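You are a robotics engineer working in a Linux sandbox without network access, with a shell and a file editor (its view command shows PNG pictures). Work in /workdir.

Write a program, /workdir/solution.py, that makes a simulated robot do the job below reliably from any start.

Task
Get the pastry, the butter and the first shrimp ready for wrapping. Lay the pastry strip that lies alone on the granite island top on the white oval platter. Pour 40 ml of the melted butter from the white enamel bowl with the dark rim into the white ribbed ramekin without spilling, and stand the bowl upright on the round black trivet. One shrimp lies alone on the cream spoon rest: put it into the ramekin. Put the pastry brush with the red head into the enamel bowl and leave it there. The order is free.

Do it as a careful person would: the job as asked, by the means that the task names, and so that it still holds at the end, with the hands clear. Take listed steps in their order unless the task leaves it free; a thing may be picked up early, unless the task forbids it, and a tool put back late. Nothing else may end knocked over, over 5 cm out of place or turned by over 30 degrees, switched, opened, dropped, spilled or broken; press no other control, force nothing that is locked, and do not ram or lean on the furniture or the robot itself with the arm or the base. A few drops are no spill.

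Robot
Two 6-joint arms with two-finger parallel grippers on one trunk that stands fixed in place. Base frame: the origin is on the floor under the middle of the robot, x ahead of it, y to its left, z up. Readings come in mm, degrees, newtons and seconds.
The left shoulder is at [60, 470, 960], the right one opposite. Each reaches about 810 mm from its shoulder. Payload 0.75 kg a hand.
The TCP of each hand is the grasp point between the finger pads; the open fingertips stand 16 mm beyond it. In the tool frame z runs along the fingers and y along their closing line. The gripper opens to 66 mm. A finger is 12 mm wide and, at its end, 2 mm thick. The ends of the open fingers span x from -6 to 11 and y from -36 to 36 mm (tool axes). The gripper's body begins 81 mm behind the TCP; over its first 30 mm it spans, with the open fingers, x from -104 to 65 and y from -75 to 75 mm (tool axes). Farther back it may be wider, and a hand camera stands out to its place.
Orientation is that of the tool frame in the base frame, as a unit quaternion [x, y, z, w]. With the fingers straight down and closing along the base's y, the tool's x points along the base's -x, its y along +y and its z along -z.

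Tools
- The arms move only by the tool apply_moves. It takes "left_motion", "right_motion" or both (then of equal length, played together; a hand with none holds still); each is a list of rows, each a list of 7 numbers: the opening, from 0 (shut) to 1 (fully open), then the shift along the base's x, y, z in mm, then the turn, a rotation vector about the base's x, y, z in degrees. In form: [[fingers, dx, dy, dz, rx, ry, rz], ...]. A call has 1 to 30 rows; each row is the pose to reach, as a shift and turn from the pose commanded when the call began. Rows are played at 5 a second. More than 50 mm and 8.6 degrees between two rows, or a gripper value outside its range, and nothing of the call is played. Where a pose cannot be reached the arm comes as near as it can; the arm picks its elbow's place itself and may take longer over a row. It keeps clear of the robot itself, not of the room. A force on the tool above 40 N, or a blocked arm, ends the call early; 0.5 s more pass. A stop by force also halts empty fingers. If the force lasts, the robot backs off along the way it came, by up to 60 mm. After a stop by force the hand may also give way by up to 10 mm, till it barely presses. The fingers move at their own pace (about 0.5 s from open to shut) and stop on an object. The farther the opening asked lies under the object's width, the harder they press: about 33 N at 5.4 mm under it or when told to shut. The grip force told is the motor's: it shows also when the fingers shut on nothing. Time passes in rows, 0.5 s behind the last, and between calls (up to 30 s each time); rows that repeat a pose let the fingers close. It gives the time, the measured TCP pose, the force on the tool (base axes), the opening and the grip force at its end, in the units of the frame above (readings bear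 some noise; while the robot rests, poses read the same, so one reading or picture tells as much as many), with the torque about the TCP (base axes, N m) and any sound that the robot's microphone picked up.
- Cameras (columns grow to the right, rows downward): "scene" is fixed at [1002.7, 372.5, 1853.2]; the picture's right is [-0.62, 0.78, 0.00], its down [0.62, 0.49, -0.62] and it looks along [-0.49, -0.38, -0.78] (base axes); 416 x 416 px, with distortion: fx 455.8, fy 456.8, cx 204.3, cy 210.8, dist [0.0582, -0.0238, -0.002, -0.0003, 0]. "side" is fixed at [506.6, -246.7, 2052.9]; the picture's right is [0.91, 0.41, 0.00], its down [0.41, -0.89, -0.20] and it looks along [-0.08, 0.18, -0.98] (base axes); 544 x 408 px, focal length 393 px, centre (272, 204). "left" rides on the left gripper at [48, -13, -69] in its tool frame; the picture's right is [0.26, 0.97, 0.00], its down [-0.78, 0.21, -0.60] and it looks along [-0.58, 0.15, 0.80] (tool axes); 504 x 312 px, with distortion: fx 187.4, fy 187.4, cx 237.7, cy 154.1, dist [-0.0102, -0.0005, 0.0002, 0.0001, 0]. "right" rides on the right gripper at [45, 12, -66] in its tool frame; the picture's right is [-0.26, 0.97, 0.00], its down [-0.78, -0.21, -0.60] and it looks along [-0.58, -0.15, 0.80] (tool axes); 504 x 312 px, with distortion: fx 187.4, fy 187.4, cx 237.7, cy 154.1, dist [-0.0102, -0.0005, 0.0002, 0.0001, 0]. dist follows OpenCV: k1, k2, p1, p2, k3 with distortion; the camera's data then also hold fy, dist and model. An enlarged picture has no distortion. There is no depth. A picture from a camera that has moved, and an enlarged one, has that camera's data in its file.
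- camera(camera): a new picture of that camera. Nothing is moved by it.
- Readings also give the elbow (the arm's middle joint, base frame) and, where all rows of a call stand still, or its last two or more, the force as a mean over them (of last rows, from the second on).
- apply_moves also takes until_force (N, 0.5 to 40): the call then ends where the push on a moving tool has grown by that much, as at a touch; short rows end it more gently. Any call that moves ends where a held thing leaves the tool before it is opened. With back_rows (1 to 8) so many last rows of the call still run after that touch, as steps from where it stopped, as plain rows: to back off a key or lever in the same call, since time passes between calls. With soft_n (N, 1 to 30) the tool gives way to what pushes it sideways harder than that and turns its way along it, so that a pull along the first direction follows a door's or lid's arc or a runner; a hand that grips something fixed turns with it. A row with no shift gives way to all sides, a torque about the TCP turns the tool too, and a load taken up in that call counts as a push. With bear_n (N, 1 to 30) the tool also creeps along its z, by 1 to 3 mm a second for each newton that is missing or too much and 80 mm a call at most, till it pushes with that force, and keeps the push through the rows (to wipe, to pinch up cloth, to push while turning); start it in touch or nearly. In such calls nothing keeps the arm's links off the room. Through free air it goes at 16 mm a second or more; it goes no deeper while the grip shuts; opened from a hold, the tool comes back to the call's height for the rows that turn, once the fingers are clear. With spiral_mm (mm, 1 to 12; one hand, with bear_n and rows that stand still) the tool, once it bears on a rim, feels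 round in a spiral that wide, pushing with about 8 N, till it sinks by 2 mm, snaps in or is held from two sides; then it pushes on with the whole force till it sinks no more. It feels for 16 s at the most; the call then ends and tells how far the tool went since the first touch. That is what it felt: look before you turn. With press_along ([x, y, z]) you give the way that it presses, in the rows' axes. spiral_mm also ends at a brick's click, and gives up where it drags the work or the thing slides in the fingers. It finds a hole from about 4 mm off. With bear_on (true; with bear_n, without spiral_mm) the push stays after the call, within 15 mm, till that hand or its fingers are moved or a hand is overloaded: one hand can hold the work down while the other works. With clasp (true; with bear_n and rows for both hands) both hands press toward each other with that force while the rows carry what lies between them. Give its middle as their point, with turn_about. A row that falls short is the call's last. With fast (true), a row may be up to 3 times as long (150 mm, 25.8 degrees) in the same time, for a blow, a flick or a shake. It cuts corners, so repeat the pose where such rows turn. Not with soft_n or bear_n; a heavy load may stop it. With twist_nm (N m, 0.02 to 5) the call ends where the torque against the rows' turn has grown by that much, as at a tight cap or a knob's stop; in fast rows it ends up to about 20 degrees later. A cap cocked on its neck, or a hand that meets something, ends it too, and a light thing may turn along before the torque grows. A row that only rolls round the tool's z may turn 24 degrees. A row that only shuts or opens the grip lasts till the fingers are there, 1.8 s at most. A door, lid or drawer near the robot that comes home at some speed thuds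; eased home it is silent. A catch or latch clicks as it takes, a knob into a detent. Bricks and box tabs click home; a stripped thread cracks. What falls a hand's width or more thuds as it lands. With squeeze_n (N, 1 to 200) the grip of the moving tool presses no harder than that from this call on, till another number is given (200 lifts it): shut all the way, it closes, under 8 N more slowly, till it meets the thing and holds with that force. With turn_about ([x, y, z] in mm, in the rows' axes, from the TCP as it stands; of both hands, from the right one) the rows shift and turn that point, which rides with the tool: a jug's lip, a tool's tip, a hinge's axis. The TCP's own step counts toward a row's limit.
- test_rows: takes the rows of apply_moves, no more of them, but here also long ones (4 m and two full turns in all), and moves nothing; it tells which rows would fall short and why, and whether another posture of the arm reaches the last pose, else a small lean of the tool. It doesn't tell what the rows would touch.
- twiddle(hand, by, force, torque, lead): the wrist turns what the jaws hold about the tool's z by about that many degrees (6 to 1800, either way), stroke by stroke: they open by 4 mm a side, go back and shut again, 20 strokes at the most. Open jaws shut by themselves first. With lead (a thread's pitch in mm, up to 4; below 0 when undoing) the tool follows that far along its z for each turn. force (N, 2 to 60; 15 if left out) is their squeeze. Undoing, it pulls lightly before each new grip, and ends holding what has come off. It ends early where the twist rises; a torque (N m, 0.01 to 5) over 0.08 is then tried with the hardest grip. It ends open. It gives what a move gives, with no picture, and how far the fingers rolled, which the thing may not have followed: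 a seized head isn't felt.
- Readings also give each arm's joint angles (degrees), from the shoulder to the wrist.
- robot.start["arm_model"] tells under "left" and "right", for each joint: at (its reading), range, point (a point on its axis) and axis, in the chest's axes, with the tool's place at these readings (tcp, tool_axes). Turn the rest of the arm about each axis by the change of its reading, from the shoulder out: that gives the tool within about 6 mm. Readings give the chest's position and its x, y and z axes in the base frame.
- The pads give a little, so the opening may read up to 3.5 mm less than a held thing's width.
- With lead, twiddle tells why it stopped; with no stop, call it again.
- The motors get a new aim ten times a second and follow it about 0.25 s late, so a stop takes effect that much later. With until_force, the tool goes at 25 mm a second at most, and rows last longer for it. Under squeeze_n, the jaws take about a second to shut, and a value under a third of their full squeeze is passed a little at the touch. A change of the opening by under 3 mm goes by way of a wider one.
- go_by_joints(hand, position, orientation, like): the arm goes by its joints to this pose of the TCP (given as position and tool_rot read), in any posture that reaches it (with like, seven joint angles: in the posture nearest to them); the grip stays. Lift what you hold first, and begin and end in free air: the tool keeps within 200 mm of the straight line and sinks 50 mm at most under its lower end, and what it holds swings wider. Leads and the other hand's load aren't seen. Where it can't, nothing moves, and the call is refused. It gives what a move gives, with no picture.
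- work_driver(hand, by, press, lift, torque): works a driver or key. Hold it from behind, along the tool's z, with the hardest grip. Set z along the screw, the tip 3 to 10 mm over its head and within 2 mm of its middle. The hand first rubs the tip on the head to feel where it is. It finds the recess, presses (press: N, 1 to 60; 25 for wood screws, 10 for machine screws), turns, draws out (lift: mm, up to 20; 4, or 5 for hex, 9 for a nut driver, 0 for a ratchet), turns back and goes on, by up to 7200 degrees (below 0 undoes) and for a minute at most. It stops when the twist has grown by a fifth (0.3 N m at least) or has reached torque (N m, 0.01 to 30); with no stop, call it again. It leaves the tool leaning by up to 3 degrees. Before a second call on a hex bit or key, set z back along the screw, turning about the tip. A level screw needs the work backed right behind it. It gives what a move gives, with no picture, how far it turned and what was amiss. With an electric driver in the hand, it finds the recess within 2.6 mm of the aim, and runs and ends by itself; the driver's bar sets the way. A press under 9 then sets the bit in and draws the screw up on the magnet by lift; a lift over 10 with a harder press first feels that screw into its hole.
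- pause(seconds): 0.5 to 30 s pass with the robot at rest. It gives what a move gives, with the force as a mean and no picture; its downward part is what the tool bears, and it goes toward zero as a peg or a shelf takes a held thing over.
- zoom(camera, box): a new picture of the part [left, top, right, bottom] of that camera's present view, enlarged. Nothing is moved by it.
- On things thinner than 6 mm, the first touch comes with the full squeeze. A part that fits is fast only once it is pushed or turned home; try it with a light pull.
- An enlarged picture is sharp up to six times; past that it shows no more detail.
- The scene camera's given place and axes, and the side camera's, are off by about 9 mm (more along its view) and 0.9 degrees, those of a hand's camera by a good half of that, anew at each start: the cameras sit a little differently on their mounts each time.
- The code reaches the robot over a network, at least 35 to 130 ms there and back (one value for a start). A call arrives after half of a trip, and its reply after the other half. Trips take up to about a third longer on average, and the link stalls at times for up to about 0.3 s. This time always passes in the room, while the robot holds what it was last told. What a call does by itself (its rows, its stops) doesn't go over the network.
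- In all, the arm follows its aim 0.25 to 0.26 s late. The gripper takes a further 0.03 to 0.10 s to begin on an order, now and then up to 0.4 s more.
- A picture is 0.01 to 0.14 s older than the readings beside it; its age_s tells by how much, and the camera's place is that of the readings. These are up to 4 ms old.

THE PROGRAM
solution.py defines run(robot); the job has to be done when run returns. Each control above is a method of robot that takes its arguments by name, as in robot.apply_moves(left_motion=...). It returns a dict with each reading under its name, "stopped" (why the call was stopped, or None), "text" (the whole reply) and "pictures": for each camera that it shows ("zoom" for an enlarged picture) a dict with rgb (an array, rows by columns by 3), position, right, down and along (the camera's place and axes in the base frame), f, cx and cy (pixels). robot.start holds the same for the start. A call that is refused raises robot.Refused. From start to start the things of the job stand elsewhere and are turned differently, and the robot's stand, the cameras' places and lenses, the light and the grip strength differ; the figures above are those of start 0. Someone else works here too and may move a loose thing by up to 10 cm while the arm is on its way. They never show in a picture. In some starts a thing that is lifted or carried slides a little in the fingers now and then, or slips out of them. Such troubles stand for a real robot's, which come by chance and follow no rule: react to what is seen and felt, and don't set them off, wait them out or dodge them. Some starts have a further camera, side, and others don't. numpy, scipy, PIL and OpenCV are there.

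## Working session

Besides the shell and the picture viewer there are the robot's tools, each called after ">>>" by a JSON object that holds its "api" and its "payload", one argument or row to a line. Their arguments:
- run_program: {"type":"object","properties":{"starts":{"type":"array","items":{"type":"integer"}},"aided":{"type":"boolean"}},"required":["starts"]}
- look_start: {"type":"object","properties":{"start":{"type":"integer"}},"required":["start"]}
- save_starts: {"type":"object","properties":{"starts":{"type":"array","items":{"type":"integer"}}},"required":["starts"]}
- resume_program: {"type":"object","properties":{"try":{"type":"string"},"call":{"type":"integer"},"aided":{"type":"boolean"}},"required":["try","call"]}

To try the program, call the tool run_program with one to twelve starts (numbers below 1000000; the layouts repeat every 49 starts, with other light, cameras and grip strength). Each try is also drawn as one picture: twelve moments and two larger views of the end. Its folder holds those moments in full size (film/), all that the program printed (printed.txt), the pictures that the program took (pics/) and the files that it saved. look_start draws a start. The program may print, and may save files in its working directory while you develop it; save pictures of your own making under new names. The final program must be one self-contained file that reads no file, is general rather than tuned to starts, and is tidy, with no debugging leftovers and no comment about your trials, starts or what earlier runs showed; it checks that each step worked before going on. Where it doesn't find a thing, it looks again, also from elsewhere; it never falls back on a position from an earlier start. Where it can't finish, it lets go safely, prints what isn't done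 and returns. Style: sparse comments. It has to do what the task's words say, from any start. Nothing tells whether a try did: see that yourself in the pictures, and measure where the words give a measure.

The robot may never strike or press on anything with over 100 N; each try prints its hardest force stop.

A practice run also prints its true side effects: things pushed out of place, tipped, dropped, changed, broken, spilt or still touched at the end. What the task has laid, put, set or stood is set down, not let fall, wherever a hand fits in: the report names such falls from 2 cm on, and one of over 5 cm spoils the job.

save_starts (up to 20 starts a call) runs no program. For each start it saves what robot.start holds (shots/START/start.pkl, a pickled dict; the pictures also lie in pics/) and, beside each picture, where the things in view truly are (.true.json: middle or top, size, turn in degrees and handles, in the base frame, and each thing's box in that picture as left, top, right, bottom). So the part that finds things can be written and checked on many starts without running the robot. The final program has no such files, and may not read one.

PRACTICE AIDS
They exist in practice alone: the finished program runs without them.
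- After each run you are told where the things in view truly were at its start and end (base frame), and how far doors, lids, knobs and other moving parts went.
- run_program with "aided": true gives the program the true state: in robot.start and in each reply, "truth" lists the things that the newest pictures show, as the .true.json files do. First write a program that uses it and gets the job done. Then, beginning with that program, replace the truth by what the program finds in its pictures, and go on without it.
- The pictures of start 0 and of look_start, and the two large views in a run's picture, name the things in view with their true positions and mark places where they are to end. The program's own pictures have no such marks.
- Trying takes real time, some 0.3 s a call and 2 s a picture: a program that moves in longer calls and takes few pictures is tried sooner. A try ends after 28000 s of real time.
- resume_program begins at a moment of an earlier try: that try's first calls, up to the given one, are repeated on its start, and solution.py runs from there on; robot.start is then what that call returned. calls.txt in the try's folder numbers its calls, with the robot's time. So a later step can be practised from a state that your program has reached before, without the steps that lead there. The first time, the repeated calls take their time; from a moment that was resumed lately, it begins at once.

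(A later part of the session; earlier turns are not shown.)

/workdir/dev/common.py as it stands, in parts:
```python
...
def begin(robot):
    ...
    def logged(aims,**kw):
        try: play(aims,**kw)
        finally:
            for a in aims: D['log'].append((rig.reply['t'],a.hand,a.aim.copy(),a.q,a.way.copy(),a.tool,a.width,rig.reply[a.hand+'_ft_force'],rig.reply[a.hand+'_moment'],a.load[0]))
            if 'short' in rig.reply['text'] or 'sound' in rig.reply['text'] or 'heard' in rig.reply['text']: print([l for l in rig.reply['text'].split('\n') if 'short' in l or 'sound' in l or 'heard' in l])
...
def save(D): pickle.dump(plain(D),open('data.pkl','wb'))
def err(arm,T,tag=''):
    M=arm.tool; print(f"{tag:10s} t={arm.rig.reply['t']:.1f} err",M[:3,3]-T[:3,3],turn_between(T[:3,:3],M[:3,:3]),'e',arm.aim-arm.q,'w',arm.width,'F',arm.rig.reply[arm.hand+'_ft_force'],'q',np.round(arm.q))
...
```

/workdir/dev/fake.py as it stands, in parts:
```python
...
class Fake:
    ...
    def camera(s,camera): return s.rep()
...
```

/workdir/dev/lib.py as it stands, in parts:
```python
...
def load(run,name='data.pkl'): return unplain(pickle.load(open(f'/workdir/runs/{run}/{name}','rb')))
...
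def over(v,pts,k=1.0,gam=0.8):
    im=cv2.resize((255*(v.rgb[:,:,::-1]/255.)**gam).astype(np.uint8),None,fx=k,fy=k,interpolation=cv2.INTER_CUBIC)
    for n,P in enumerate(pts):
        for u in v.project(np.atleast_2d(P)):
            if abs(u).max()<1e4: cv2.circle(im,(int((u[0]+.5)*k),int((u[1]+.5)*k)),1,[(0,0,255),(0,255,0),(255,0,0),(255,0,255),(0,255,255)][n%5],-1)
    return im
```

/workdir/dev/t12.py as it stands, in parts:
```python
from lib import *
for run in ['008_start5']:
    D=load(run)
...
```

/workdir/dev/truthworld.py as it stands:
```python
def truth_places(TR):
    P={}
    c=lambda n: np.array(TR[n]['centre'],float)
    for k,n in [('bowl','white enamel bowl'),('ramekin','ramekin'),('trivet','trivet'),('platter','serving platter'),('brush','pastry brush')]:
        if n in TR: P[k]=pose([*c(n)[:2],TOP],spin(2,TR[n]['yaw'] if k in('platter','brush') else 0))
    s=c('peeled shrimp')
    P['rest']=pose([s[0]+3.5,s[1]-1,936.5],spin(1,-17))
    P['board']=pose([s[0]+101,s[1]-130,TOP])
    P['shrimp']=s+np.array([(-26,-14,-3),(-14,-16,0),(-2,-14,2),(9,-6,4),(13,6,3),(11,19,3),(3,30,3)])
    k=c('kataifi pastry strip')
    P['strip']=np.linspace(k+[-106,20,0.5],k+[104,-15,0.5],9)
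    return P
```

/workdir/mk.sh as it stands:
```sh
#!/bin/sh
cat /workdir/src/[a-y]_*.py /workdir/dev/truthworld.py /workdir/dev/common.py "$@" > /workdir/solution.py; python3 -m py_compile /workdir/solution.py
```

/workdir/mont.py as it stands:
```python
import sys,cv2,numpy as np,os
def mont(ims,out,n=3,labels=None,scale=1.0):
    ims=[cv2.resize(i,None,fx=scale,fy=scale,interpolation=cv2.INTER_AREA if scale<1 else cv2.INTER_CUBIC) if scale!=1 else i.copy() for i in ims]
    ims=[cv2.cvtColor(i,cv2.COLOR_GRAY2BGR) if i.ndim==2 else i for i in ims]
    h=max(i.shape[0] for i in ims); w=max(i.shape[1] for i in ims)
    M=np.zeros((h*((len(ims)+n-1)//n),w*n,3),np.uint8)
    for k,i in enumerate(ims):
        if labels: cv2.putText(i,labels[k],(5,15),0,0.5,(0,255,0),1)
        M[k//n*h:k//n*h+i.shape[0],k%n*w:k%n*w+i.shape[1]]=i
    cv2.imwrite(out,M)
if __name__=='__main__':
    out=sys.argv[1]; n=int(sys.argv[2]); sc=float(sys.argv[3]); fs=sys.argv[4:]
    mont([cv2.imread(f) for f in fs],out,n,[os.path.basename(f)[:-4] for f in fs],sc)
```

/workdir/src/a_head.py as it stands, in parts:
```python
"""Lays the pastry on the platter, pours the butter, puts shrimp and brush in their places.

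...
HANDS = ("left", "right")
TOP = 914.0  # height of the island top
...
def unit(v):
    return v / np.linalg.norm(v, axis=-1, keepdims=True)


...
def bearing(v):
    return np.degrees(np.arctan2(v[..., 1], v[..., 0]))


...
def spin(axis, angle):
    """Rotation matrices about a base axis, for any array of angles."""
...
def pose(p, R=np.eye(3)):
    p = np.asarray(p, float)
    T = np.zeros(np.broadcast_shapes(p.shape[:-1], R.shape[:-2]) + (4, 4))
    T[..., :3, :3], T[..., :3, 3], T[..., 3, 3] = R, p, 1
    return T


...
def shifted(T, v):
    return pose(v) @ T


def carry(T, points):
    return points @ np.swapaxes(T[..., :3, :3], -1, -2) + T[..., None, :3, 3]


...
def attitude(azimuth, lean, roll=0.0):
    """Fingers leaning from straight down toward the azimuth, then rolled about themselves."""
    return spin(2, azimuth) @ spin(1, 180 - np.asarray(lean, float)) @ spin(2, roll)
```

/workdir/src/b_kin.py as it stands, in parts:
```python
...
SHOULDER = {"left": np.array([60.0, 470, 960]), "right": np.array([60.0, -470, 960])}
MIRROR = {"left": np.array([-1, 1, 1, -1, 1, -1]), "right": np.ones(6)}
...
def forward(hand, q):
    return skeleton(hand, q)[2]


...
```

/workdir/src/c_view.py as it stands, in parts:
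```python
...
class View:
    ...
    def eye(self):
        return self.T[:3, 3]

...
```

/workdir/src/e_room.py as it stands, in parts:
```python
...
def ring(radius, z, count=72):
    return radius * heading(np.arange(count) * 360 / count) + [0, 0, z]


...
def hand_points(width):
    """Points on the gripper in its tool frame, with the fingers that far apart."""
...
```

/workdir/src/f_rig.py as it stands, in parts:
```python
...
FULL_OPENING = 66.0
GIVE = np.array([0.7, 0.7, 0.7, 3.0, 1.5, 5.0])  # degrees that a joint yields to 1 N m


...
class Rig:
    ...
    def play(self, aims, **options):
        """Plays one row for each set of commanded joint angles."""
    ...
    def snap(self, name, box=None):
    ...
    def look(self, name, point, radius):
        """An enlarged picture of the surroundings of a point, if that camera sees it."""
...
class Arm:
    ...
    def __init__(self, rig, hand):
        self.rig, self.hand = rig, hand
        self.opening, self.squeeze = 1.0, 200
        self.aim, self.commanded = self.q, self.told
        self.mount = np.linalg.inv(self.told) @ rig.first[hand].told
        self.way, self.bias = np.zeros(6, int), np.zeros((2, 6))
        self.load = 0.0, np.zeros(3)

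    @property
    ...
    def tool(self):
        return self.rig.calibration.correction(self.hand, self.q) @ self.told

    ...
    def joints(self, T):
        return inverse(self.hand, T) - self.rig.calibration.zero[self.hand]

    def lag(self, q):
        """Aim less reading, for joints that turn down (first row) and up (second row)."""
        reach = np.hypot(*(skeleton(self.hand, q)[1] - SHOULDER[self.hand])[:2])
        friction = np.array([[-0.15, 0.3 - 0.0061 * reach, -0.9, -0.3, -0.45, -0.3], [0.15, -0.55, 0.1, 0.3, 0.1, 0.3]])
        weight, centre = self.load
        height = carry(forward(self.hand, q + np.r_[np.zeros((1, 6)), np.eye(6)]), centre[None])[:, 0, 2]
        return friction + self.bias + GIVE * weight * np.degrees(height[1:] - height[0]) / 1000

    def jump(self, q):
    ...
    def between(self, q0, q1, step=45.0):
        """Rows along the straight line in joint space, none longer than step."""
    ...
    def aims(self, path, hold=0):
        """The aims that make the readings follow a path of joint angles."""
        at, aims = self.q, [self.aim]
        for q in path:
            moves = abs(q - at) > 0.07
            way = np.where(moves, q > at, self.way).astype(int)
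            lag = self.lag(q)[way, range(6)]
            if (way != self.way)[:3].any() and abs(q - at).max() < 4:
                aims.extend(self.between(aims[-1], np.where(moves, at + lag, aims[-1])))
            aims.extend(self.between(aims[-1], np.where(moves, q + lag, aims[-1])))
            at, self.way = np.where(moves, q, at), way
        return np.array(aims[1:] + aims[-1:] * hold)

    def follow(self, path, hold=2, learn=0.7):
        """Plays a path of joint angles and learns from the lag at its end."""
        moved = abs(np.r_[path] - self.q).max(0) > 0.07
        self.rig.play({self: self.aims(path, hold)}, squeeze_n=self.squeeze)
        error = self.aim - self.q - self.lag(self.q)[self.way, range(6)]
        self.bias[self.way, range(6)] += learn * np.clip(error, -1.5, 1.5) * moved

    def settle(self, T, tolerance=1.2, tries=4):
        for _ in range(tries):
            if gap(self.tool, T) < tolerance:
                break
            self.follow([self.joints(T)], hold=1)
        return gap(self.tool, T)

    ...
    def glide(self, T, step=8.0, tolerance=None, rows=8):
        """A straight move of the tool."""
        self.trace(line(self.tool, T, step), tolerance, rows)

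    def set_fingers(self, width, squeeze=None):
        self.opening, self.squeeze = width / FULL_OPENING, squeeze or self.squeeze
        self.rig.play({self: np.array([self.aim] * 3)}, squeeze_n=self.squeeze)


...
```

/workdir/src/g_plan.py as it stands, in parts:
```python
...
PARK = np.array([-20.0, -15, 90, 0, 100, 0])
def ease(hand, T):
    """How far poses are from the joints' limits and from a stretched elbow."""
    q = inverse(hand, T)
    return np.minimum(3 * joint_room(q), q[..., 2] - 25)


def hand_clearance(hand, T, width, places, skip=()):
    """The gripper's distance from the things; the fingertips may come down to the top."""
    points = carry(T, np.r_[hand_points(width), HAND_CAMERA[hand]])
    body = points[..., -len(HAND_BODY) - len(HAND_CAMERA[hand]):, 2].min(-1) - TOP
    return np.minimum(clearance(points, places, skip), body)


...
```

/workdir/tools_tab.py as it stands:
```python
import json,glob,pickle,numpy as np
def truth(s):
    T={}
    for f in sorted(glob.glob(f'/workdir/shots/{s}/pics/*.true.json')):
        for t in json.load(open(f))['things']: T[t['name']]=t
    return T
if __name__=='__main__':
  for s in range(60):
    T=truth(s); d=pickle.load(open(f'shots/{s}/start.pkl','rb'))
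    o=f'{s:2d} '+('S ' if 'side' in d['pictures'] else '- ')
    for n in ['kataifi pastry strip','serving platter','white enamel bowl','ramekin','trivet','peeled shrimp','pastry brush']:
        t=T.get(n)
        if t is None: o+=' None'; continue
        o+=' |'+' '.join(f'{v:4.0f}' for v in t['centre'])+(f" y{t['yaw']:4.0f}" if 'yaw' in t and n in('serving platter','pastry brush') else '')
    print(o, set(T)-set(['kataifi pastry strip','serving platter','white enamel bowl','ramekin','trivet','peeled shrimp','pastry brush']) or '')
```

View /tmp/a.png

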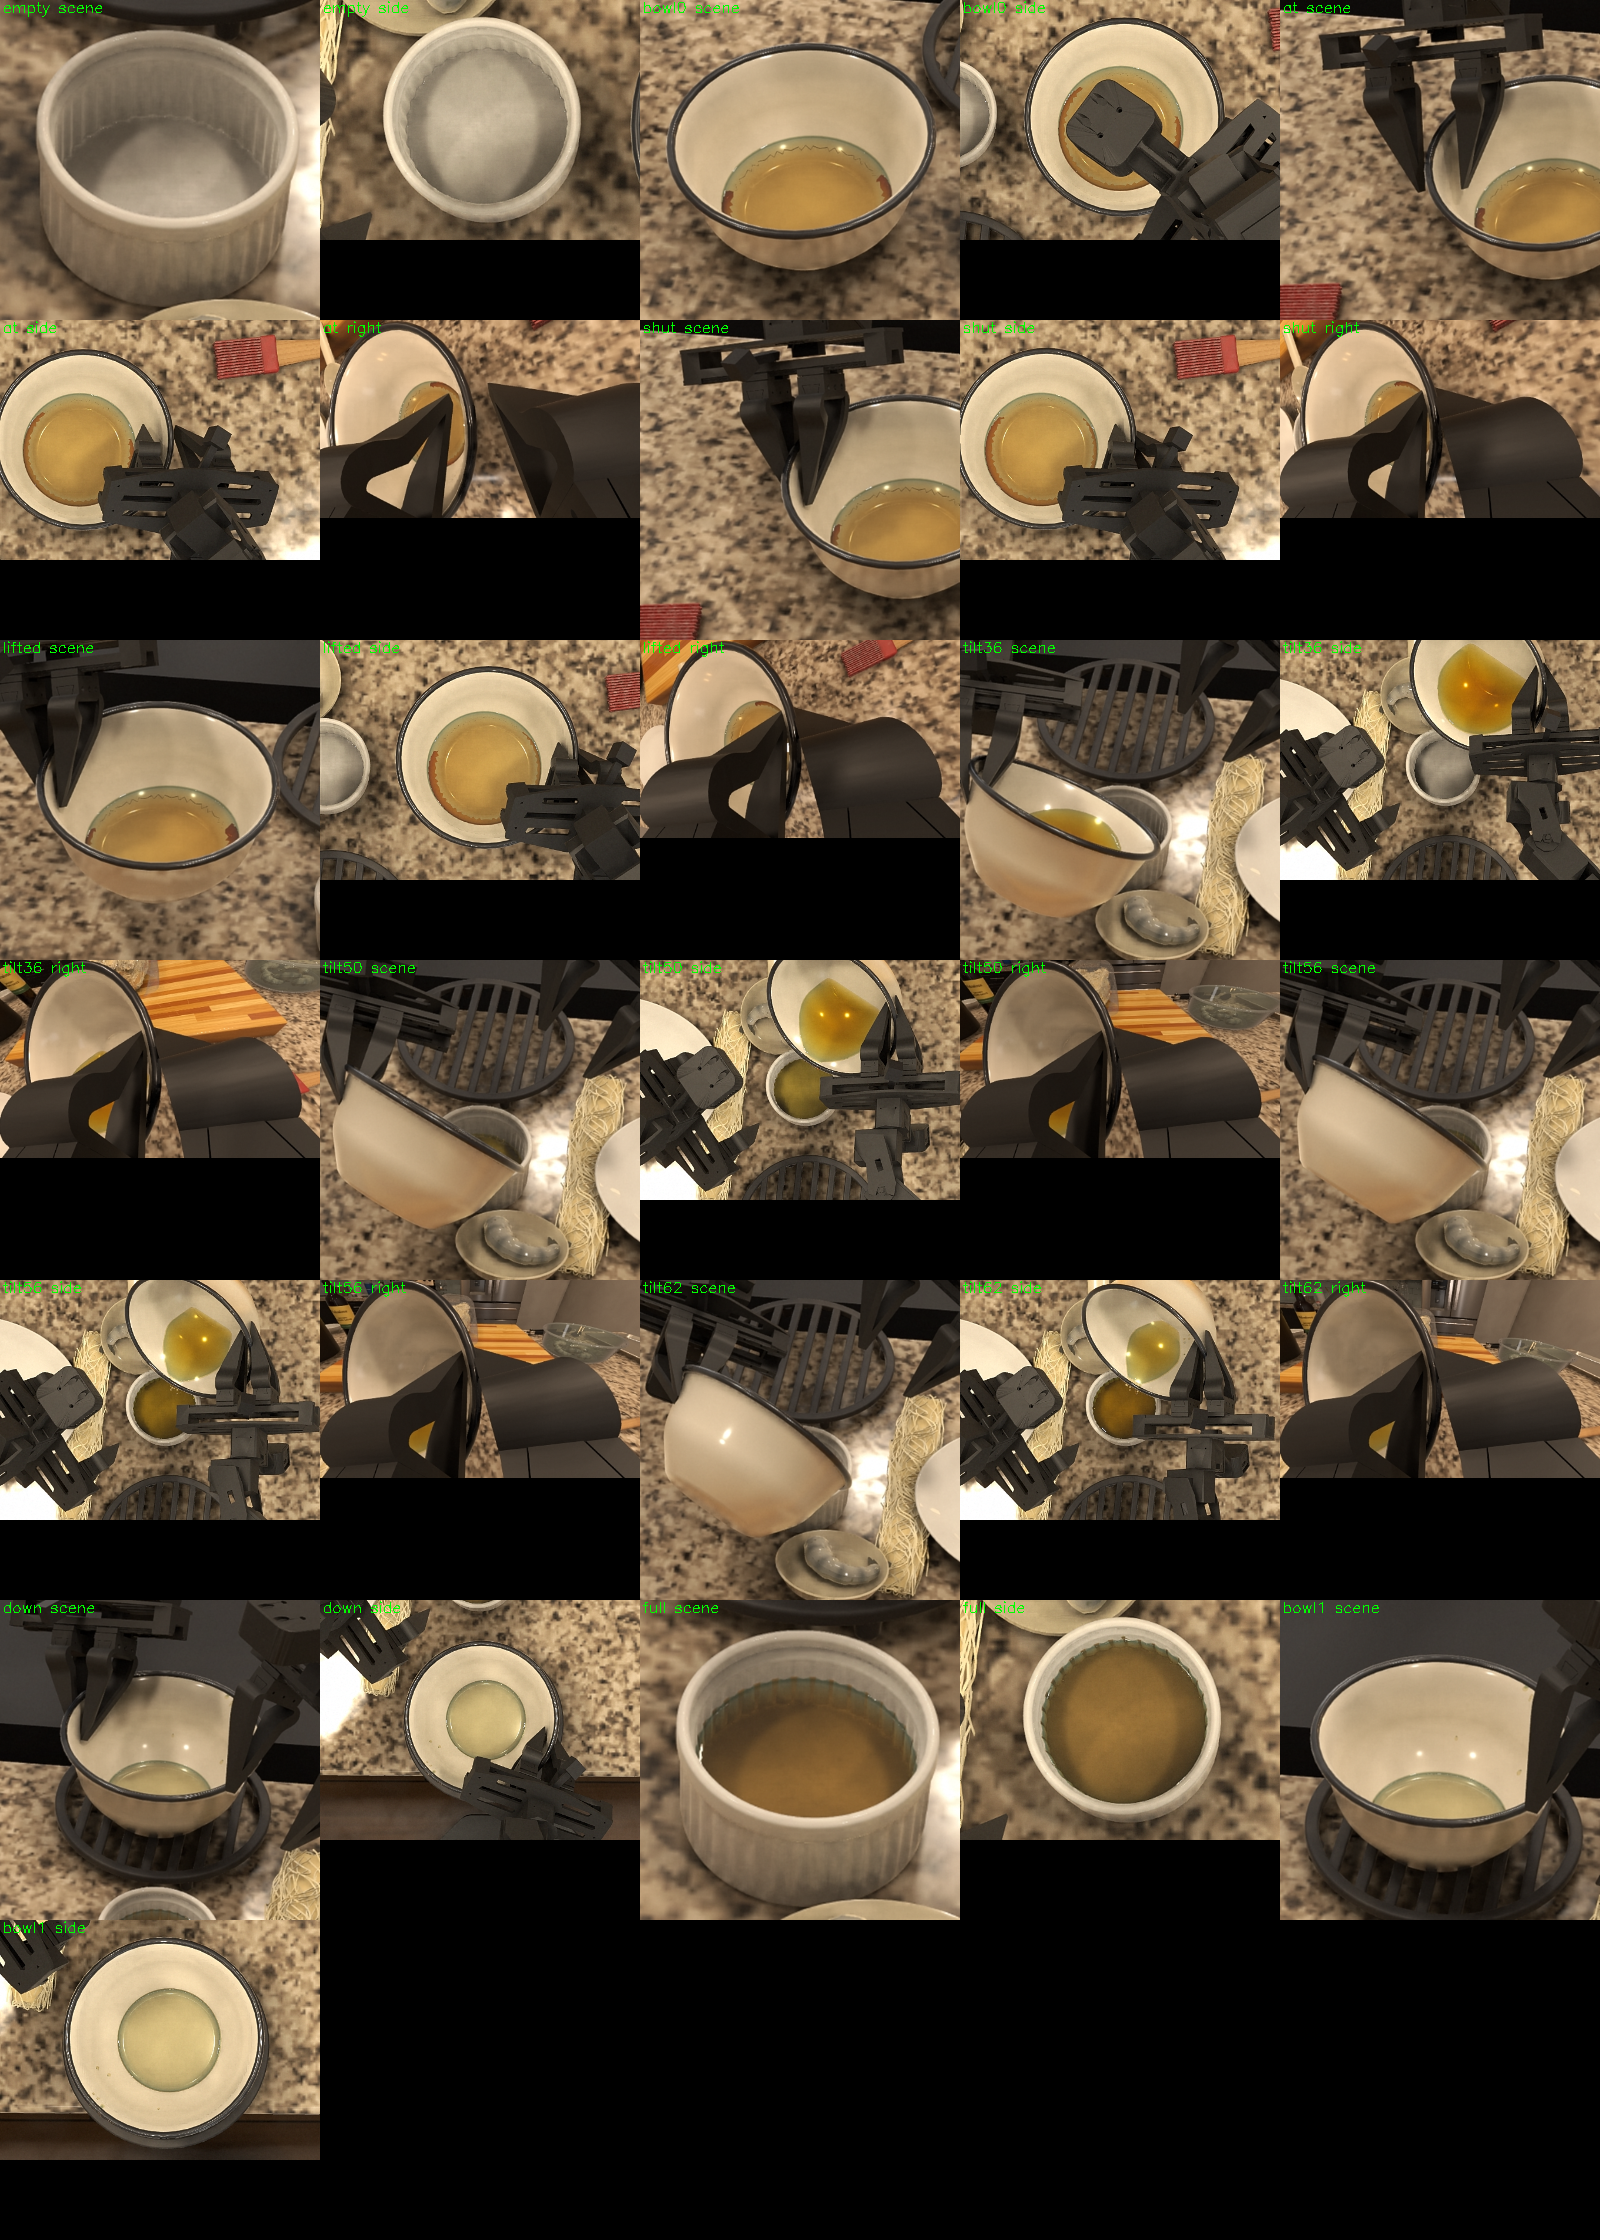

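```bash
cd /workdir/dev && cat > v3.py <<'E'
from lib import *
exec(open('truthworld.py').read())
D=load('008_start5'); P=truth_places({t['name']:t for t in D['truth']})
ims=[]
for v in D['views']['peeled shrimp']:
    im=over(v,[P['shrimp'],carry(P['rest'],ring(47,0,36)),carry(P['rest'],ring(30,-13,24))],k=520/v.size[0]); cv2.putText(im,v.name,(2,12),0,0.5,(0,255,0)); ims.append(im[:400])
H=400; out=np.zeros((H*2,520*3,3),np.uint8)
for i,im in enumerate(ims[-6:]): out[i//3*H:i//3*H+im.shape[0],i%3*520:i%3*520+im.shape[1]]=im
cv2.imwrite('/tmp/a.png',out)
E
python3 v3.py
```

```text
(no output)
```

View /tmp/a.png

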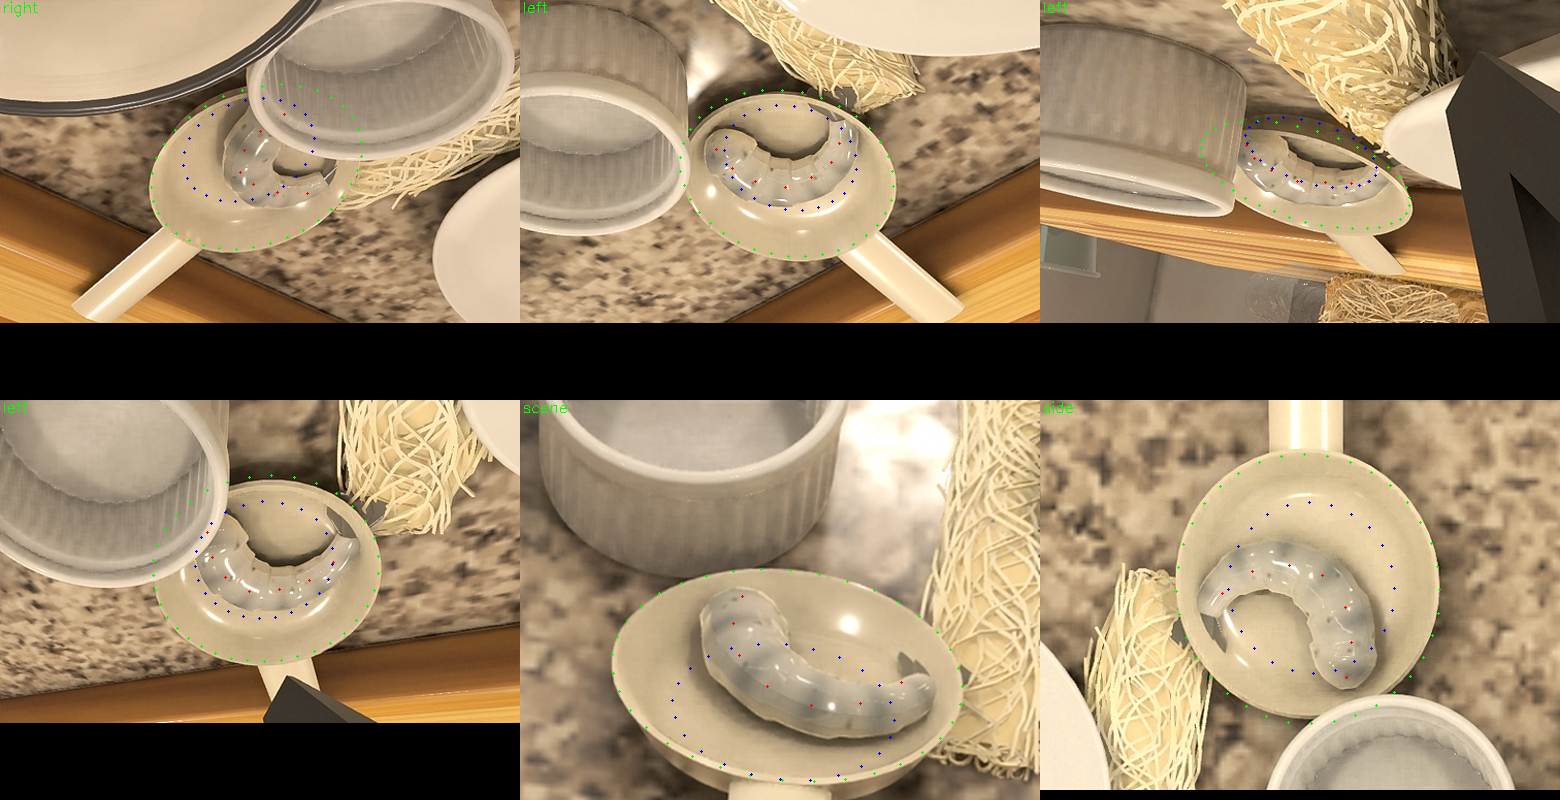

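```bash
cd /workdir && cat >> src/g_plan.py <<'E'


def combinations(*values):
    return [a.ravel() for a in np.meshgrid(*values, indexing="ij")]


def pinches(point, along, skews, banks):
    """Tool poses with the fingertips' middle at the point, closing across the bearing along; and their faults."""
    skew, bank, lean, flip = combinations(skews, banks, np.arange(-60.0, 61, 6), [0.0, 180])
    T = pose(point, spin(2, along + skew) @ spin(0, bank) @ attitude(0, lean, flip)) @ pose([-2.5, 0, -16])
    return T, (skew / 15) ** 2 + (bank / 15) ** 2
E
cat > dev/p2.py <<'E'
from lib import *
from tools_tab import truth
exec(open('truthworld.py').read())
seen=set()
for s in range(49):
    P=truth_places(truth(s)); rm=P['ramekin'][:3,3]
    if tuple(rm) in seen: continue
    seen.add(tuple(rm)); P.pop('bowl'); print(s,rm)
    sp=P['shrimp']; tang=bearing(np.gradient(sp,axis=0))
    for hand in HANDS:
      out=[]
      for i in range(1,7):
        T,f=pinches(sp[i],tang[i],np.arange(-30,31,10.),[-20,-10,0,10,20.])
        T=T@pose([0,0,5])
        e=ease(hand,T); ok=e>-8; T,f,e=T[ok],f[ok],e[ok]
        if not len(T): continue
        c=hand_clearance(hand,T,30,P)
        sc=np.minimum(c,4)+np.minimum(e,25)/5-f; j=sc.argmax()
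        z=T[j,:3,2]; out.append(f'{i}: {sc[j]:5.1f} c{c[j]:4.1f} e{e[j]:3.0f} f{f[j]:3.1f} L{np.degrees(np.arccos(-z[2])):3.0f} az{bearing(z):4.0f} x{T[j,2,0]:4.1f}')
      print(' ',hand[0],' | '.join(out))
E
cd dev && python3 p2.py
```

```text
0 [600.   0. 914.]
  l 1:  -2.3 c-3.0 e 14 f2.2 L 62 az -21 x-0.8 | 2:  -7.7 c-2.5 e  3 f5.8 L 62 az -18 x-0.8 | 4:  -8.6 c-2.7 e -1 f5.8 L 62 az -53 x-0.8 | 5:  -1.6 c-2.5 e 16 f2.2 L 61 az -42 x-0.9 | 6:   1.6 c-2.4 e 22 f0.4 L 60 az -44 x-0.9
  r 1:  -6.6 c-3.0 e -0 f3.6 L 62 az  31 x-0.8
1 [500.   0. 914.]
  l 1:   2.7 c-0.5 e 26 f1.8 L 41 az -25 x-0.6 | 2:   0.2 c 1.0 e 14 f3.6 L 36 az -27 x 0.5 | 3:  -0.9 c 2.0 e 14 f5.8 L 51 az -80 x-0.7 | 4:   2.3 c-0.5 e 26 f2.2 L 46 az -64 x-0.6 | 5:   2.9 c-2.1 e 30 f0.0 L 48 az -67 x-0.7 | 6:   4.3 c-0.7 e 37 f0.0 L 54 az -54 x-0.8
  r 1:   1.1 c-3.0 e 28 f0.9 L 55 az  17 x-0.8 | 2:   2.5 c-2.5 e 27 f0.0 L 54 az  23 x-0.8 | 3:   3.7 c 0.5 e 25 f1.8 L 54 az  33 x-0.8 | 4:   1.2 c-1.5 e 24 f2.2 L 61 az  60 x-0.9 | 5:  -6.8 c-3.0 e 10 f5.8 L 62 az  71 x-0.8
2 [500. -50. 914.]
  l 1:   0.8 c-3.3 e 27 f0.9 L 61 az -16 x-0.9 | 2:  -2.9 c-2.1 e 14 f3.6 L 62 az  -8 x-0.8 | 4:   0.4 c-2.4 e 26 f2.2 L 61 az -69 x-0.9 | 5:   2.6 c-2.4 e 31 f0.0 L 60 az -67 x-0.9 | 6:   4.3 c-0.7 e 39 f0.0 L 54 az -54 x-0.8
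  r 1:   2.5 c-0.7 e 34 f1.8 L 42 az  20 x 0.7 | 2:   4.6 c 0.5 e 29 f0.9 L 43 az  23 x-0.7 | 3:   4.0 c 1.0 e 24 f1.8 L 42 az  33 x-0.7 | 4:   2.4 c-2.0 e 24 f0.4 L 60 az  75 x-0.9 | 5:  -1.5 c 0.5 e  8 f3.6 L 51 az  76 x-0.7 | 6:  -7.2 c-2.5 e  5 f5.8 L 56 az  82 x-0.8
3 [550. -50. 914.]
  l 1:  -2.1 c-3.0 e 22 f3.6 L 62 az -31 x-0.8 | 2:  -7.7 c-2.5 e  3 f5.8 L 62 az -18 x-0.8 | 4:  -4.7 c-1.8 e  3 f3.6 L 62 az -63 x-0.8 | 5:   0.6 c-2.7 e 21 f0.9 L 61 az -52 x-0.9 | 6:   2.8 c-0.7 e 17 f0.0 L 54 az -54 x-0.8
  r 1:   1.6 c-3.0 e 26 f0.4 L 61 az   6 x-0.9 | 2:   2.5 c-2.5 e 27 f0.0 L 54 az  23 x-0.8 | 3:   3.3 c 0.5 e 23 f1.8 L 54 az  33 x-0.8 | 4:  -0.4 c-1.5 e 16 f2.2 L 61 az  60 x-0.9
4 [ 500. -100.  914.]
  l 1:  -2.7 c-3.0 e 19 f3.6 L 62 az -31 x-0.8 | 4:  -2.5 c-1.8 e 15 f3.6 L 62 az -63 x-0.8 | 5:   1.7 c-2.4 e 23 f0.4 L 60 az -57 x-0.9 | 6:   4.0 c-0.7 e 23 f0.0 L 54 az -54 x-0.8
  r 1:   3.1 c-1.0 e 37 f0.9 L 43 az  -1 x 0.7 | 2:   6.6 c 2.0 e 31 f0.4 L 36 az  13 x-0.6 | 3:   6.5 c 3.5 e 20 f0.9 L 31 az  26 x-0.5 | 4:   3.3 c 0.5 e 25 f2.2 L 36 az  45 x 0.5 | 5:   1.9 c 0.5 e 26 f3.6 L 51 az  76 x-0.7 | 6:  -3.0 c-0.5 e 17 f5.8 L 41 az  71 x 0.6
5 [550.   0. 914.]
  l 1:   1.3 c-3.0 e 24 f0.4 L 60 az -10 x-0.9 | 2:  -1.8 c-2.1 e 19 f3.6 L 62 az  -8 x-0.8 | 4:  -0.7 c-1.8 e 23 f3.6 L 62 az -63 x-0.8 | 5:   2.1 c-2.4 e 31 f0.4 L 60 az -57 x-0.9 | 6:   4.3 c-0.7 e 32 f0.0 L 54 az -54 x-0.8
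  r 1:   0.1 c-2.5 e 24 f2.2 L 61 az  26 x-0.9 | 2:   1.0 c-2.5 e 20 f0.4 L 61 az  29 x-0.9 | 3:  -1.1 c-3.0 e 12 f0.4 L 60 az  43 x-0.9 | 4:  -7.0 c-3.0 e -2 f3.6 L 62 az  54 x-0.8
6 [600. -50. 914.]
  l 6:  -2.9 c-2.7 e  3 f0.9 L 61 az -38 x-0.9
  r 1:  -0.3 c-2.5 e 22 f2.2 L 61 az  26 x-0.9 | 2:   0.2 c-2.5 e 16 f0.4 L 61 az  29 x-0.9 | 3:  -3.0 c-3.0 e  4 f0.9 L 61 az  37 x-0.9 | 4: -46.2 c-38.9 e -8 f5.8 L 62 az  44 x 0.8
11 [ 550. -100.  914.]
  l 1: -48.7 c-41.9 e -5 f5.8 L 62 az -41 x 0.8 | 5:  -5.0 c-2.7 e -0 f2.2 L 62 az -46 x-0.8 | 6:  -0.8 c-2.4 e 10 f0.4 L 60 az -44 x-0.9
  r 1:   2.5 c-0.7 e 32 f1.8 L 42 az  20 x 0.7 | 2:   4.6 c 0.5 e 27 f0.9 L 43 az  23 x-0.7 | 3:   3.8 c 1.0 e 31 f2.2 L 55 az  26 x-0.8 | 4:   1.3 c-1.5 e 25 f2.2 L 55 az  58 x-0.8 | 5:  -5.2 c-1.0 e  8 f5.8 L 51 az  66 x-0.7
24 [450. -50. 914.]
  l 1:   2.7 c-0.5 e 25 f1.8 L 41 az -25 x 0.6 | 2:  -0.3 c 1.0 e 11 f3.6 L 36 az -27 x 0.5 | 3:   1.0 c 2.0 e 24 f5.8 L 51 az -80 x-0.7 | 4:   2.7 c-0.5 e 25 f1.8 L 46 az -74 x-0.6 | 5:   2.9 c-2.1 e 31 f0.0 L 42 az -67 x 0.7 | 6:   4.3 c-0.7 e 44 f0.0 L 48 az -54 x-0.7
  r 1:   3.1 c-1.0 e 34 f0.9 L 43 az  -1 x 0.7 | 2:   6.6 c 2.0 e 31 f0.4 L 36 az  13 x-0.6 | 3:   6.9 c 3.5 e 22 f0.9 L 31 az  26 x-0.5 | 4:   3.3 c 0.5 e 27 f2.2 L 36 az  45 x-0.5 | 5:   1.9 c 0.5 e 27 f3.6 L 41 az  67 x 0.6 | 6:  -1.4 c-1.8 e 20 f3.6 L 62 az  95 x-0.8
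```

```bash
cd /workdir && python3 - <<'E'
s=open('src/f_rig.py').read()
s=s.replace('''GIVE = np.array([0.7, 0.7, 0.7, 3.0, 1.5, 5.0])  # degrees that a joint yields to 1 N m
''','''SLACK = np.array([0.09, 0.13, 0.13, 0.25, 0.2, 0.3])  # a joint does not turn back for less
''')
s=s.replace('''        self.load = 0.0, np.zeros(3)
''','')
s=s.replace('''        friction = np.array([[-0.15, 0.3 - 0.0061 * reach, -0.9, -0.3, -0.45, -0.3], [0.15, -0.55, 0.1, 0.3, 0.1, 0.3]])
        weight, centre = self.load
        height = carry(forward(self.hand, q + np.r_[np.zeros((1, 6)), np.eye(6)]), centre[None])[:, 0, 2]
        return friction + self.bias + GIVE * weight * np.degrees(height[1:] - height[0]) / 1000
''','''        return self.bias + [[-0.15, 0.3 - 0.0061 * reach, -0.9, -0.3, -0.45, -0.3], [0.15, -0.55, 0.1, 0.3, 0.1, 0.3]]
''')
s=s.replace('''            moves = abs(q - at) > 0.07
''','''            moves = abs(q - at) > np.where((q > at) == self.way, 0.06, SLACK)
''')
s=s.replace('''        moved = abs(np.r_[path] - self.q).max(0) > 0.07
        self.rig.play({self: self.aims(path, hold)}, squeeze_n=self.squeeze)
''','''        aims = self.aims(path, hold)
        moved = abs(aims - self.aim).max(0) > 0
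        self.rig.play({self: aims}, squeeze_n=self.squeeze)
''')
s=s.replace("tolerance=1.2, tries=4","tolerance=1.5, tries=3")
s=s.replace('''    def set_fingers(''','''    def raised(self, q, height):
        """The joint angles after the shoulder alone has lifted the hand by that much."""
        reach = np.hypot(*(forward(self.hand, q)[:3, 3] - SHOULDER[self.hand])[:2])
        return q - [0, np.degrees(height / reach), 0, 0, 0, 0]

    def move(self, q, step=35.0, **options):
        self.follow(self.between(self.q, q, step), **options)

    def lower(self, q, step=3.0):
        """Lets the shoulder down to its angle in q, or till the hand meets something. True if it got there."""
        start, count = self.q, 0
        while self.q[1] < q[1] - 0.06:
            count += 1
            aim = self.raised(start, -step * count)
            aim[1] = min(aim[1], q[1] + 0.1 * count)
            self.follow([aim], hold=1, learn=0)
            if self.q[1] < self.raised(aim, 4)[1]:
                return False
        return True

    def set_fingers(''')
open('src/f_rig.py','w').write(s)
s=open('dev/common.py').read()
s=s.replace(",a.load[0]))","))")
open('dev/common.py','w').write(s)
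E
cat > dev/x3.py <<'E'
def run(robot):
    rig,D,P=begin(robot)
    try: work(robot,rig,D,P)
    finally: save(D)
def work(robot,rig,D,P):
    R,L=rig.arms['right'],rig.arms['left']
    rm=P['ramekin'][:3,3]
    def shots(tag,pt,r,cams=None,name=None):
        for c in cams or rig.fixed:
            v=rig.look(c,pt,r) if c in rig.fixed else rig.snap(c)
            if v: D['views'].setdefault(tag,[]).append(v)
        if name: print(tag,[t for t in robot.camera(camera='side')['truth'] if name in t['name']])
    def descend(arm,T,tag):
        q=arm.joints(T); arm.move(arm.raised(q,110)); arm.move(arm.raised(q,35),15)
        H=forward(arm.hand,arm.raised(q,35)+rig.calibration.zero[arm.hand]); arm.settle(H); err(arm,H,tag+' pre')
        arm.move(arm.raised(q,8),6); ok=arm.lower(q); err(arm,T,tag+f' {ok}')
    def park(a): a.move(a.raised(a.q,100),15); a.move(PARK*MIRROR[a.hand])
    R.move(PARK)
    # strip
    sp=P['strip']; ax=unit(sp[-1]-sp[0]); c=sp[4]; g=c-55*ax; g[2]=TOP+3
    T,f=pinches(g,bearing(ax),[0.],[0.]); sc=np.minimum(ease('left',T),40)/5+np.minimum(hand_clearance('left',T,50,P),6)+4*-T[:,2,2]
    T=T[sc.argmax()]; T[2,3]+=TOP+1.5-carry(T,hand_points(50))[:,2].min(); print('strip',T[:3,2],hand_clearance('left',T,50,P))
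    L.set_fingers(50); descend(L,T,'strip'); shots('strip at',g,130,rig.fixed+['left'])
    L.set_fingers(0,4); err(L,T,'shut'); print(rig.reply['left_grasp_force'])
    T1=shifted(T,-50*ax+[0,0,3]); L.glide(T1,step=6); err(L,T1,'drag'); shots('drag',c-50*ax,140,None,'strip')
    for h in(25,60,110):
        L.glide(shifted(T1,[0,0,h]),step=8); err(L,shifted(T1,[0,0,h]),'lift'); shots(f'lift{h}',c-50*ax+[0,0,h/2],140,rig.fixed+['left'],'strip')
    tgt=pose(P['platter'][:3,3]+[0,0,5.5+6],spin(2,-85-bearing(ax)))@pose(-c)@T; print(ease('left',tgt),hand_clearance('left',tgt,40,P))
    q=L.joints(tgt); L.move(L.raised(q,110),20); shots('over',tgt[:3,3]+[0,-50,50],160)
    for h in(60,30,10):
        L.move(L.raised(q,h),8); shots(f'down{h}',tgt[:3,3]+[0,-50,20],160,['scene'])
    print(L.lower(q)); err(L,tgt,'laid'); L.set_fingers(48); park(L); shots('laid',P['platter'][:3,3],170,None,'strip')
    # shrimp
    sp=P['shrimp']; tang=bearing(np.gradient(sp,axis=0)); best=[]
    for hand in HANDS:
      for i in range(1,7):
        T,f=pinches(sp[i],tang[i],np.arange(-30,31,10.),[-20,-10,0,10,20.])
        T=T@pose([0,0,5]); e=ease(hand,T); ok=e>5; T,f,e=T[ok],f[ok],e[ok]
        if not len(T): continue
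        for lift in(0,1.5,3,4.5):
            T2=shifted(T,[0,0,lift]); c=hand_clearance(hand,T2,32,P,['bowl'] if hand=='left' else [])
            sc=np.minimum(c,2.5)+2*np.minimum(c,0)+np.minimum(e,25)/5-f-lift*.7-0.25*(i-2.5)**2; j=sc.argmax(); best.append((sc[j],hand,i,lift,c[j],e[j],f[j],T2[j]))
    b=max(best,key=lambda b:b[0]); print(b); hand,T=b[1],b[-1]; A=rig.arms[hand]
    A.set_fingers(32); descend(A,T,'shrimp'); shots('shrimp at',sp[3],70,rig.fixed+[hand],'shrimp')
    A.set_fingers(0,5); err(A,T,'shut'); shots('shrimp shut',sp[3],70,rig.fixed+[hand],'shrimp'); held=carry(np.linalg.inv(A.tool),sp)
    A.move(A.raised(A.q,70),8); err(A,T,'lifted'); shots('shrimp up',A.tool[:3,3],70,rig.fixed+[hand],'shrimp')
    yaw,pitch,drop=combinations(np.arange(-60,61,10.),np.arange(0,41,5.),[0,5,10,15,20.])
    az=bearing(T[:3,2]); Rm=spin(2,az+yaw)@spin(1,pitch)@spin(2,-az)@T[:3,:3]; pts=held@np.swapaxes(Rm,1,2)
    p=rm-(pts.max(1)+pts.min(1))/2; p[:,2]=922.5+9+drop-pts[:,:,2].min(1); Tp=pose(p,Rm)
    c=hand_clearance(hand,Tp,30,P); e=ease(hand,Tp); sc=np.minimum(c,4)+2*np.minimum(c,0)+np.minimum(e,25)/5-drop/5-pitch/20-abs(yaw)/100; j=sc.argmax(); print(yaw[j],pitch[j],drop[j],c[j],e[j])
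    descend(A,Tp[j],'put'); shots('put',rm+[0,0,40],80,None,'shrimp'); A.set_fingers(min(A.width+10,34)); park(A); shots('put2',rm+[0,0,40],70,None,'shrimp')
    # brush
    B=P['brush']; g=carry(B,np.array([[-58,0,2.]]))[0]
    T,f=pinches(g,bearing(B[:3,0]),[-10,0,10.],[-15,0,15.]); T[:,2,3]+=TOP+1.5-carry(T,hand_points(44))[:,:,2].min(1)
    s0=np.minimum(ease('right',T),30)/5+np.minimum(hand_clearance('right',T,44,P,['brush']),8)-f; k=np.argsort(-s0)[:40]; T,s0=T[k],s0[k]
    beta=np.arange(0,360,15.); Bp=P['bowl']@pose(np.zeros(3),spin(2,beta))@pose([30,0,6],spin(1,34))@pose([-103,0,0])
    Tp=Bp[None]@(np.linalg.inv(B)@T)[:,None]; sc=s0[:,None]+np.minimum(ease('right',Tp),30)/5+np.minimum(hand_clearance('right',Tp,36,P,['brush']),8)
    i,j=np.unravel_index(sc.argmax(),sc.shape); print('brush',s0[i],sc[i,j],beta[j],T[i,:3,2],Tp[i,j,:3,2])
    R.set_fingers(44); descend(R,T[i],'brush'); shots('brush at',g,130,rig.fixed+['right'])
    R.set_fingers(0,200); err(R,T[i],'shut'); R.move(R.raised(R.q,150),15); shots('brush up',R.tool[:3,3],170,rig.fixed+['right'],'brush')
    descend(R,Tp[i,j],'brush in'); shots('brush in',P['bowl'][:3,3]+[0,0,60],140,None,'brush'); R.set_fingers(36); shots('brush let',P['bowl'][:3,3]+[0,0,60],140,None,'brush'); park(R)
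    shots('end',P['bowl'][:3,3]+[0,0,60],140,None,'brush')
E
./mk.sh dev/x3.py; cd dev; python3 fake.py 0 2>&1 | cut -c1-200 | grep -v "\[{"
```

```text
0 22.400000000000002
strip [ 0.49 -0.08 -0.87] 5.814636704042652
strip pre  t=38.8 err [-0.76 -0.86  1.17] [-0.27  0.02 -0.09] e [ 0.   -1.4  -0.4  -0.   -0.17  0.  ] w 50.0 F [-0.4, -0.1, 0.2] q [-44.  27.  76.  21.  50. 135.]
strip True t=44.0 err [-0.84 -0.78 -2.41] [-0.02  0.28 -0.08] e [ 0.   -1.4  -0.4  -0.   -0.17  0.  ] w 50.0 F [-0.4, -0.1, 0.2] q [-44.  30.  76.  21.  50. 135.]
shut       t=45.2 err [-0.84 -0.78 -2.41] [-0.02  0.28 -0.08] e [ 0.   -1.4  -0.4  -0.   -0.17  0.  ] w 5 F [-0.4, -0.1, 0.2] q [-44.  30.  76.  21.  50. 135.]
0.1
drag       t=49.2 err [-0.01  0.04 -1.08] [0.09 0.06 0.01] e [ 0.   -1.4  -0.4  -0.   -0.17  0.  ] w 5 F [-0.4, -0.1, 0.2] q [-47.  23.  88.  25.  47. 129.]
lift       t=51.2 err [-0.19 -0.07 -0.24] [0.01 0.1  0.03] e [ 0.   -1.4  -0.4  -0.   -0.17  0.  ] w 5 F [-0.4, -0.1, 0.2] q [-47.  21.  86.  23.  51. 131.]
lift       t=53.2 err [-0.08 -0.05 -0.08] [0.   0.03 0.  ] e [ 0.   -1.4  -0.4  -0.   -0.17  0.  ] w 5 F [-0.4, -0.1, 0.2] q [-47.  19.  81.  22.  57. 134.]
lift       t=55.6 err [-0.04 -0.04 -0.03] [ 0.    0.01 -0.  ] e [ 0.   -1.4  -0.4  -0.   -0.17  0.  ] w 5 F [-0.4, -0.1, 0.2] q [-47.  18.  74.  20.  65. 137.]
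31.53290058321079 1.245993579437711
True
laid       t=76.0 err [ 0.04  0.43 -1.96] [0.02 0.21 0.05] e [-0.   -1.4  -0.4   0.   -0.17 -0.  ] w 5 F [-0.4, -0.1, 0.2] q [ -6.  41.  57. -30.  78. -96.]
(np.float64(-6.172339147813137), 'left', 6, 1.5, np.float64(-1.3277722460553645), np.float64(18.50627684065367), np.float64(1.7777777777777777), array([[ -0.12,   0.76,   0.64, 680.28],
       [  0.64,   0.55,  -0.54,  67.3 ],
       [ -0.76,   0.34,  -0.55, 944.48],
       [  0.  ,   0.  ,   0.  ,   1.  ]]))
shrimp pre t=91.6 err [-0.   -0.02  0.01] [-0. -0. -0.] e [-0.   -1.4  -0.4  -0.   -0.17  0.  ] w 32.0 F [-0.4, -0.1, 0.2] q [-31.  51.  43. -16.  28.  44.]
shrimp True t=96.6 err [-0.02 -0.   -0.99] [ 0.04  0.06 -0.  ] e [ 0.   -1.4  -0.4  -0.   -0.17  0.  ] w 32.0 F [-0.4, -0.1, 0.2] q [-31.  54.  43. -16.  28.  44.]
shut       t=97.8 err [-0.02 -0.   -0.99] [ 0.04  0.06 -0.  ] e [ 0.   -1.4  -0.4  -0.   -0.17  0.  ] w 5 F [-0.4, -0.1, 0.2] q [-31.  54.  43. -16.  28.  44.]
lifted     t=100.8 err [-2.78  1.65 86.35] [-3.45 -5.75 -0.  ] e [ 0.   -1.4  -0.4  -0.   -0.17  0.  ] w 5 F [-0.4, -0.1, 0.2] q [-31.  47.  43. -16.  28.  44.]
10.0 5.0 0.0 -2.5 33.98320124650161
put pre    t=104.8 err [-0.  0. -0.] [ 0. -0.  0.] e [ 0.   -1.4  -0.4  -0.   -0.17  0.  ] w 5 F [-0.4, -0.1, 0.2] q [-42.  41.  59.  21.  28.  -2.]
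put True   t=109.8 err [-0.02  0.01 -1.  ] [0.06 0.06 0.  ] e [ 0.   -1.4  -0.4  -0.   -0.17 -0.  ] w 5 F [-0.4, -0.1, 0.2] q [-42.  44.  59.  21.  28.  -2.]
brush 14.0 28.0 180.0 [ 0.73 -0.12 -0.67] [ 0.99 -0.   -0.14]
brush pre  t=130.0 err [-0.14 -0.34 -1.05] [-0.05  0.1  -0.05] e [ 0.   -1.4  -0.4  -0.   -0.17  0.  ] w 44.0 F [0.8, 0.2, -0.8] q [ 14.  21.  94. -48.  23.  61.]
brush True t=135.0 err [-0.23 -0.36 -1.56] [-0.07  0.15 -0.05] e [-0.   -1.4  -0.4  -0.   -0.17  0.  ] w 44.0 F [0.8, 0.2, -0.8] q [ 14.  25.  94. -48.  23.  61.]
shut       t=136.2 err [-0.23 -0.36 -1.56] [-0.07  0.15 -0.05] e [-0.   -1.4  -0.4  -0.   -0.17  0.  ] w 5 F [0.8, 0.2, -0.8] q [ 14.  25.  94. -48.  23.  61.]
brush in pre t=144.2 err [-0.21  0.46 -0.08] [-0.01 -0.    0.02] e [-0.   -1.4  -0.4   0.   -0.17 -0.  ] w 5 F [0.8, 0.2, -0.8] q [ 28.  45.  56. -98.  28. 104.]
brush in True t=149.2 err [-0.14  0.49 -1.06] [-0.04  0.06  0.02] e [-0.   -1.4  -0.4   0.   -0.17 -0.  ] w 5 F [0.8, 0.2, -0.8] q [ 28.  48.  56. -98.  28. 104.]
160.4 161
```

```bash
cd /workdir/dev && cat > p3.py <<'E'
from lib import *
from tools_tab import truth
exec(open('truthworld.py').read())
def pin(point, along):
    skew, bank, lean = combinations(np.arange(-40,41,8.), np.arange(-32,33,8.), np.r_[-np.arange(21,67,3.),np.arange(21,67,3.)])
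    out=[]
    for flip in(0,180):
        out.append(pose(point, spin(2, along + skew) @ spin(0, bank) @ attitude(0, lean, flip)) @ pose([-2.5, 0, -16]))
    return np.concatenate(out),np.tile(skew,2),np.tile(bank,2)
for s in map(int,sys.argv[1:]):
    P=truth_places(truth(s)); rm=P['ramekin'][:3,3]
    P.pop('bowl'); print(s,rm)
    sp=P['shrimp']; tang=bearing(np.gradient(sp,axis=0))
    for hand in HANDS:
      for i in range(0,7):
        T,sk,bk=pin(sp[i],tang[i])
        e=ease(hand,T); ok=e>3; T,sk,bk,e=T[ok],sk[ok],bk[ok],e[ok]
        if not len(T): continue
        res=[]
        for dz in(-5,-3,-1,1):
            T2=shifted(T,[0,0,dz]); c=hand_clearance(hand,T2,30,P)
            sc=np.where(c<0.3,-99,np.minimum(c,3)+np.minimum(e,25)/5-(sk/20)**2-(bk/20)**2-dz*.7); j=sc.argmax(); z=T[j,:3,2]
            if sc[j]>-90: res.append((sc[j],f'{hand[0]} {i}: {sc[j]:5.1f} dz{dz} c{c[j]:4.1f} e{e[j]:3.0f} sk{sk[j]} bk{bk[j]} L{np.degrees(np.arccos(-z[2])):3.0f} az{bearing(z):4.0f} x{T[j,2,0]:4.1f}'))
        if res: print('  ',max(res)[1])
E
python3 p3.py 0 6 5 3 11
```

```text
0 [600.   0. 914.]
   l 5:  -0.1 dz1 c 0.7 e  8 sk8.0 bk-24.0 L 55 az -41 x-0.7
   l 6:   3.2 dz-5 c 0.4 e 23 sk40.0 bk24.0 L 58 az -30 x-0.7
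6 [600. -50. 914.]
   l 6:   0.6 dz-5 c 0.4 e 10 sk40.0 bk24.0 L 63 az -27 x-0.8
5 [550.   0. 914.]
   l 1:   3.2 dz-3 c 0.5 e 16 sk8.0 bk-32.0 L 45 az -31 x-0.5
   l 2:   2.2 dz-1 c 0.5 e 15 sk-16.0 bk-24.0 L 55 az -11 x-0.7
   l 3:  -1.4 dz1 c 3.5 e 14 sk40.0 bk-32.0 L 51 az -56 x-0.6
   l 4:   4.0 dz-1 c 2.7 e 19 sk32.0 bk-16.0 L 50 az -49 x-0.7
   l 5:   4.2 dz1 c 2.5 e 27 sk0.0 bk-32.0 L 49 az -34 x 0.5
   l 6:   6.9 dz-5 c 0.4 e 22 sk0.0 bk24.0 L 58 az -70 x-0.7
3 [550. -50. 914.]
   l 2:  -5.4 dz1 c 1.0 e  4 sk-40.0 bk-32.0 L 53 az -44 x-0.6
   l 4:  -2.0 dz1 c 0.4 e 11 sk24.0 bk-32.0 L 55 az -45 x-0.6
   l 5:   2.0 dz1 c 0.7 e 18 sk8.0 bk-24.0 L 55 az -41 x-0.7
   l 6:   5.7 dz-5 c 0.4 e 19 sk16.0 bk24.0 L 55 az -56 x-0.7
   r 2:   3.3 dz-1 c 0.5 e 18 sk24.0 bk0.0 L 45 az  47 x 0.7
   r 3:   4.8 dz-1 c 1.5 e 21 sk-24.0 bk8.0 L 51 az  36 x-0.8
   r 4:   3.8 dz-3 c 0.5 e 12 sk-16.0 bk-16.0 L 56 az  58 x-0.8
   r 5:  -2.4 dz1 c 0.5 e 22 sk-40.0 bk-32.0 L 60 az  52 x-0.7
11 [ 550. -100.  914.]
   l 6:   1.1 dz-5 c 0.4 e 13 sk40.0 bk24.0 L 63 az -27 x-0.8
   r 2:   8.3 dz-5 c 0.5 e 22 sk8.0 bk0.0 L 39 az  31 x-0.6
   r 3:   7.8 dz-5 c 2.0 e 15 sk8.0 bk-16.0 L 39 az  40 x 0.6
   r 4:   6.3 dz-3 c 0.5 e 28 sk-16.0 bk-16.0 L 56 az  58 x-0.8
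   r 5:   0.7 dz-3 c 1.5 e  9 sk-40.0 bk-16.0 L 44 az  56 x 0.6
   r 6:  -0.9 dz-1 c 0.7 e 21 sk40.0 bk-32.0 L 51 az  17 x 0.6
```

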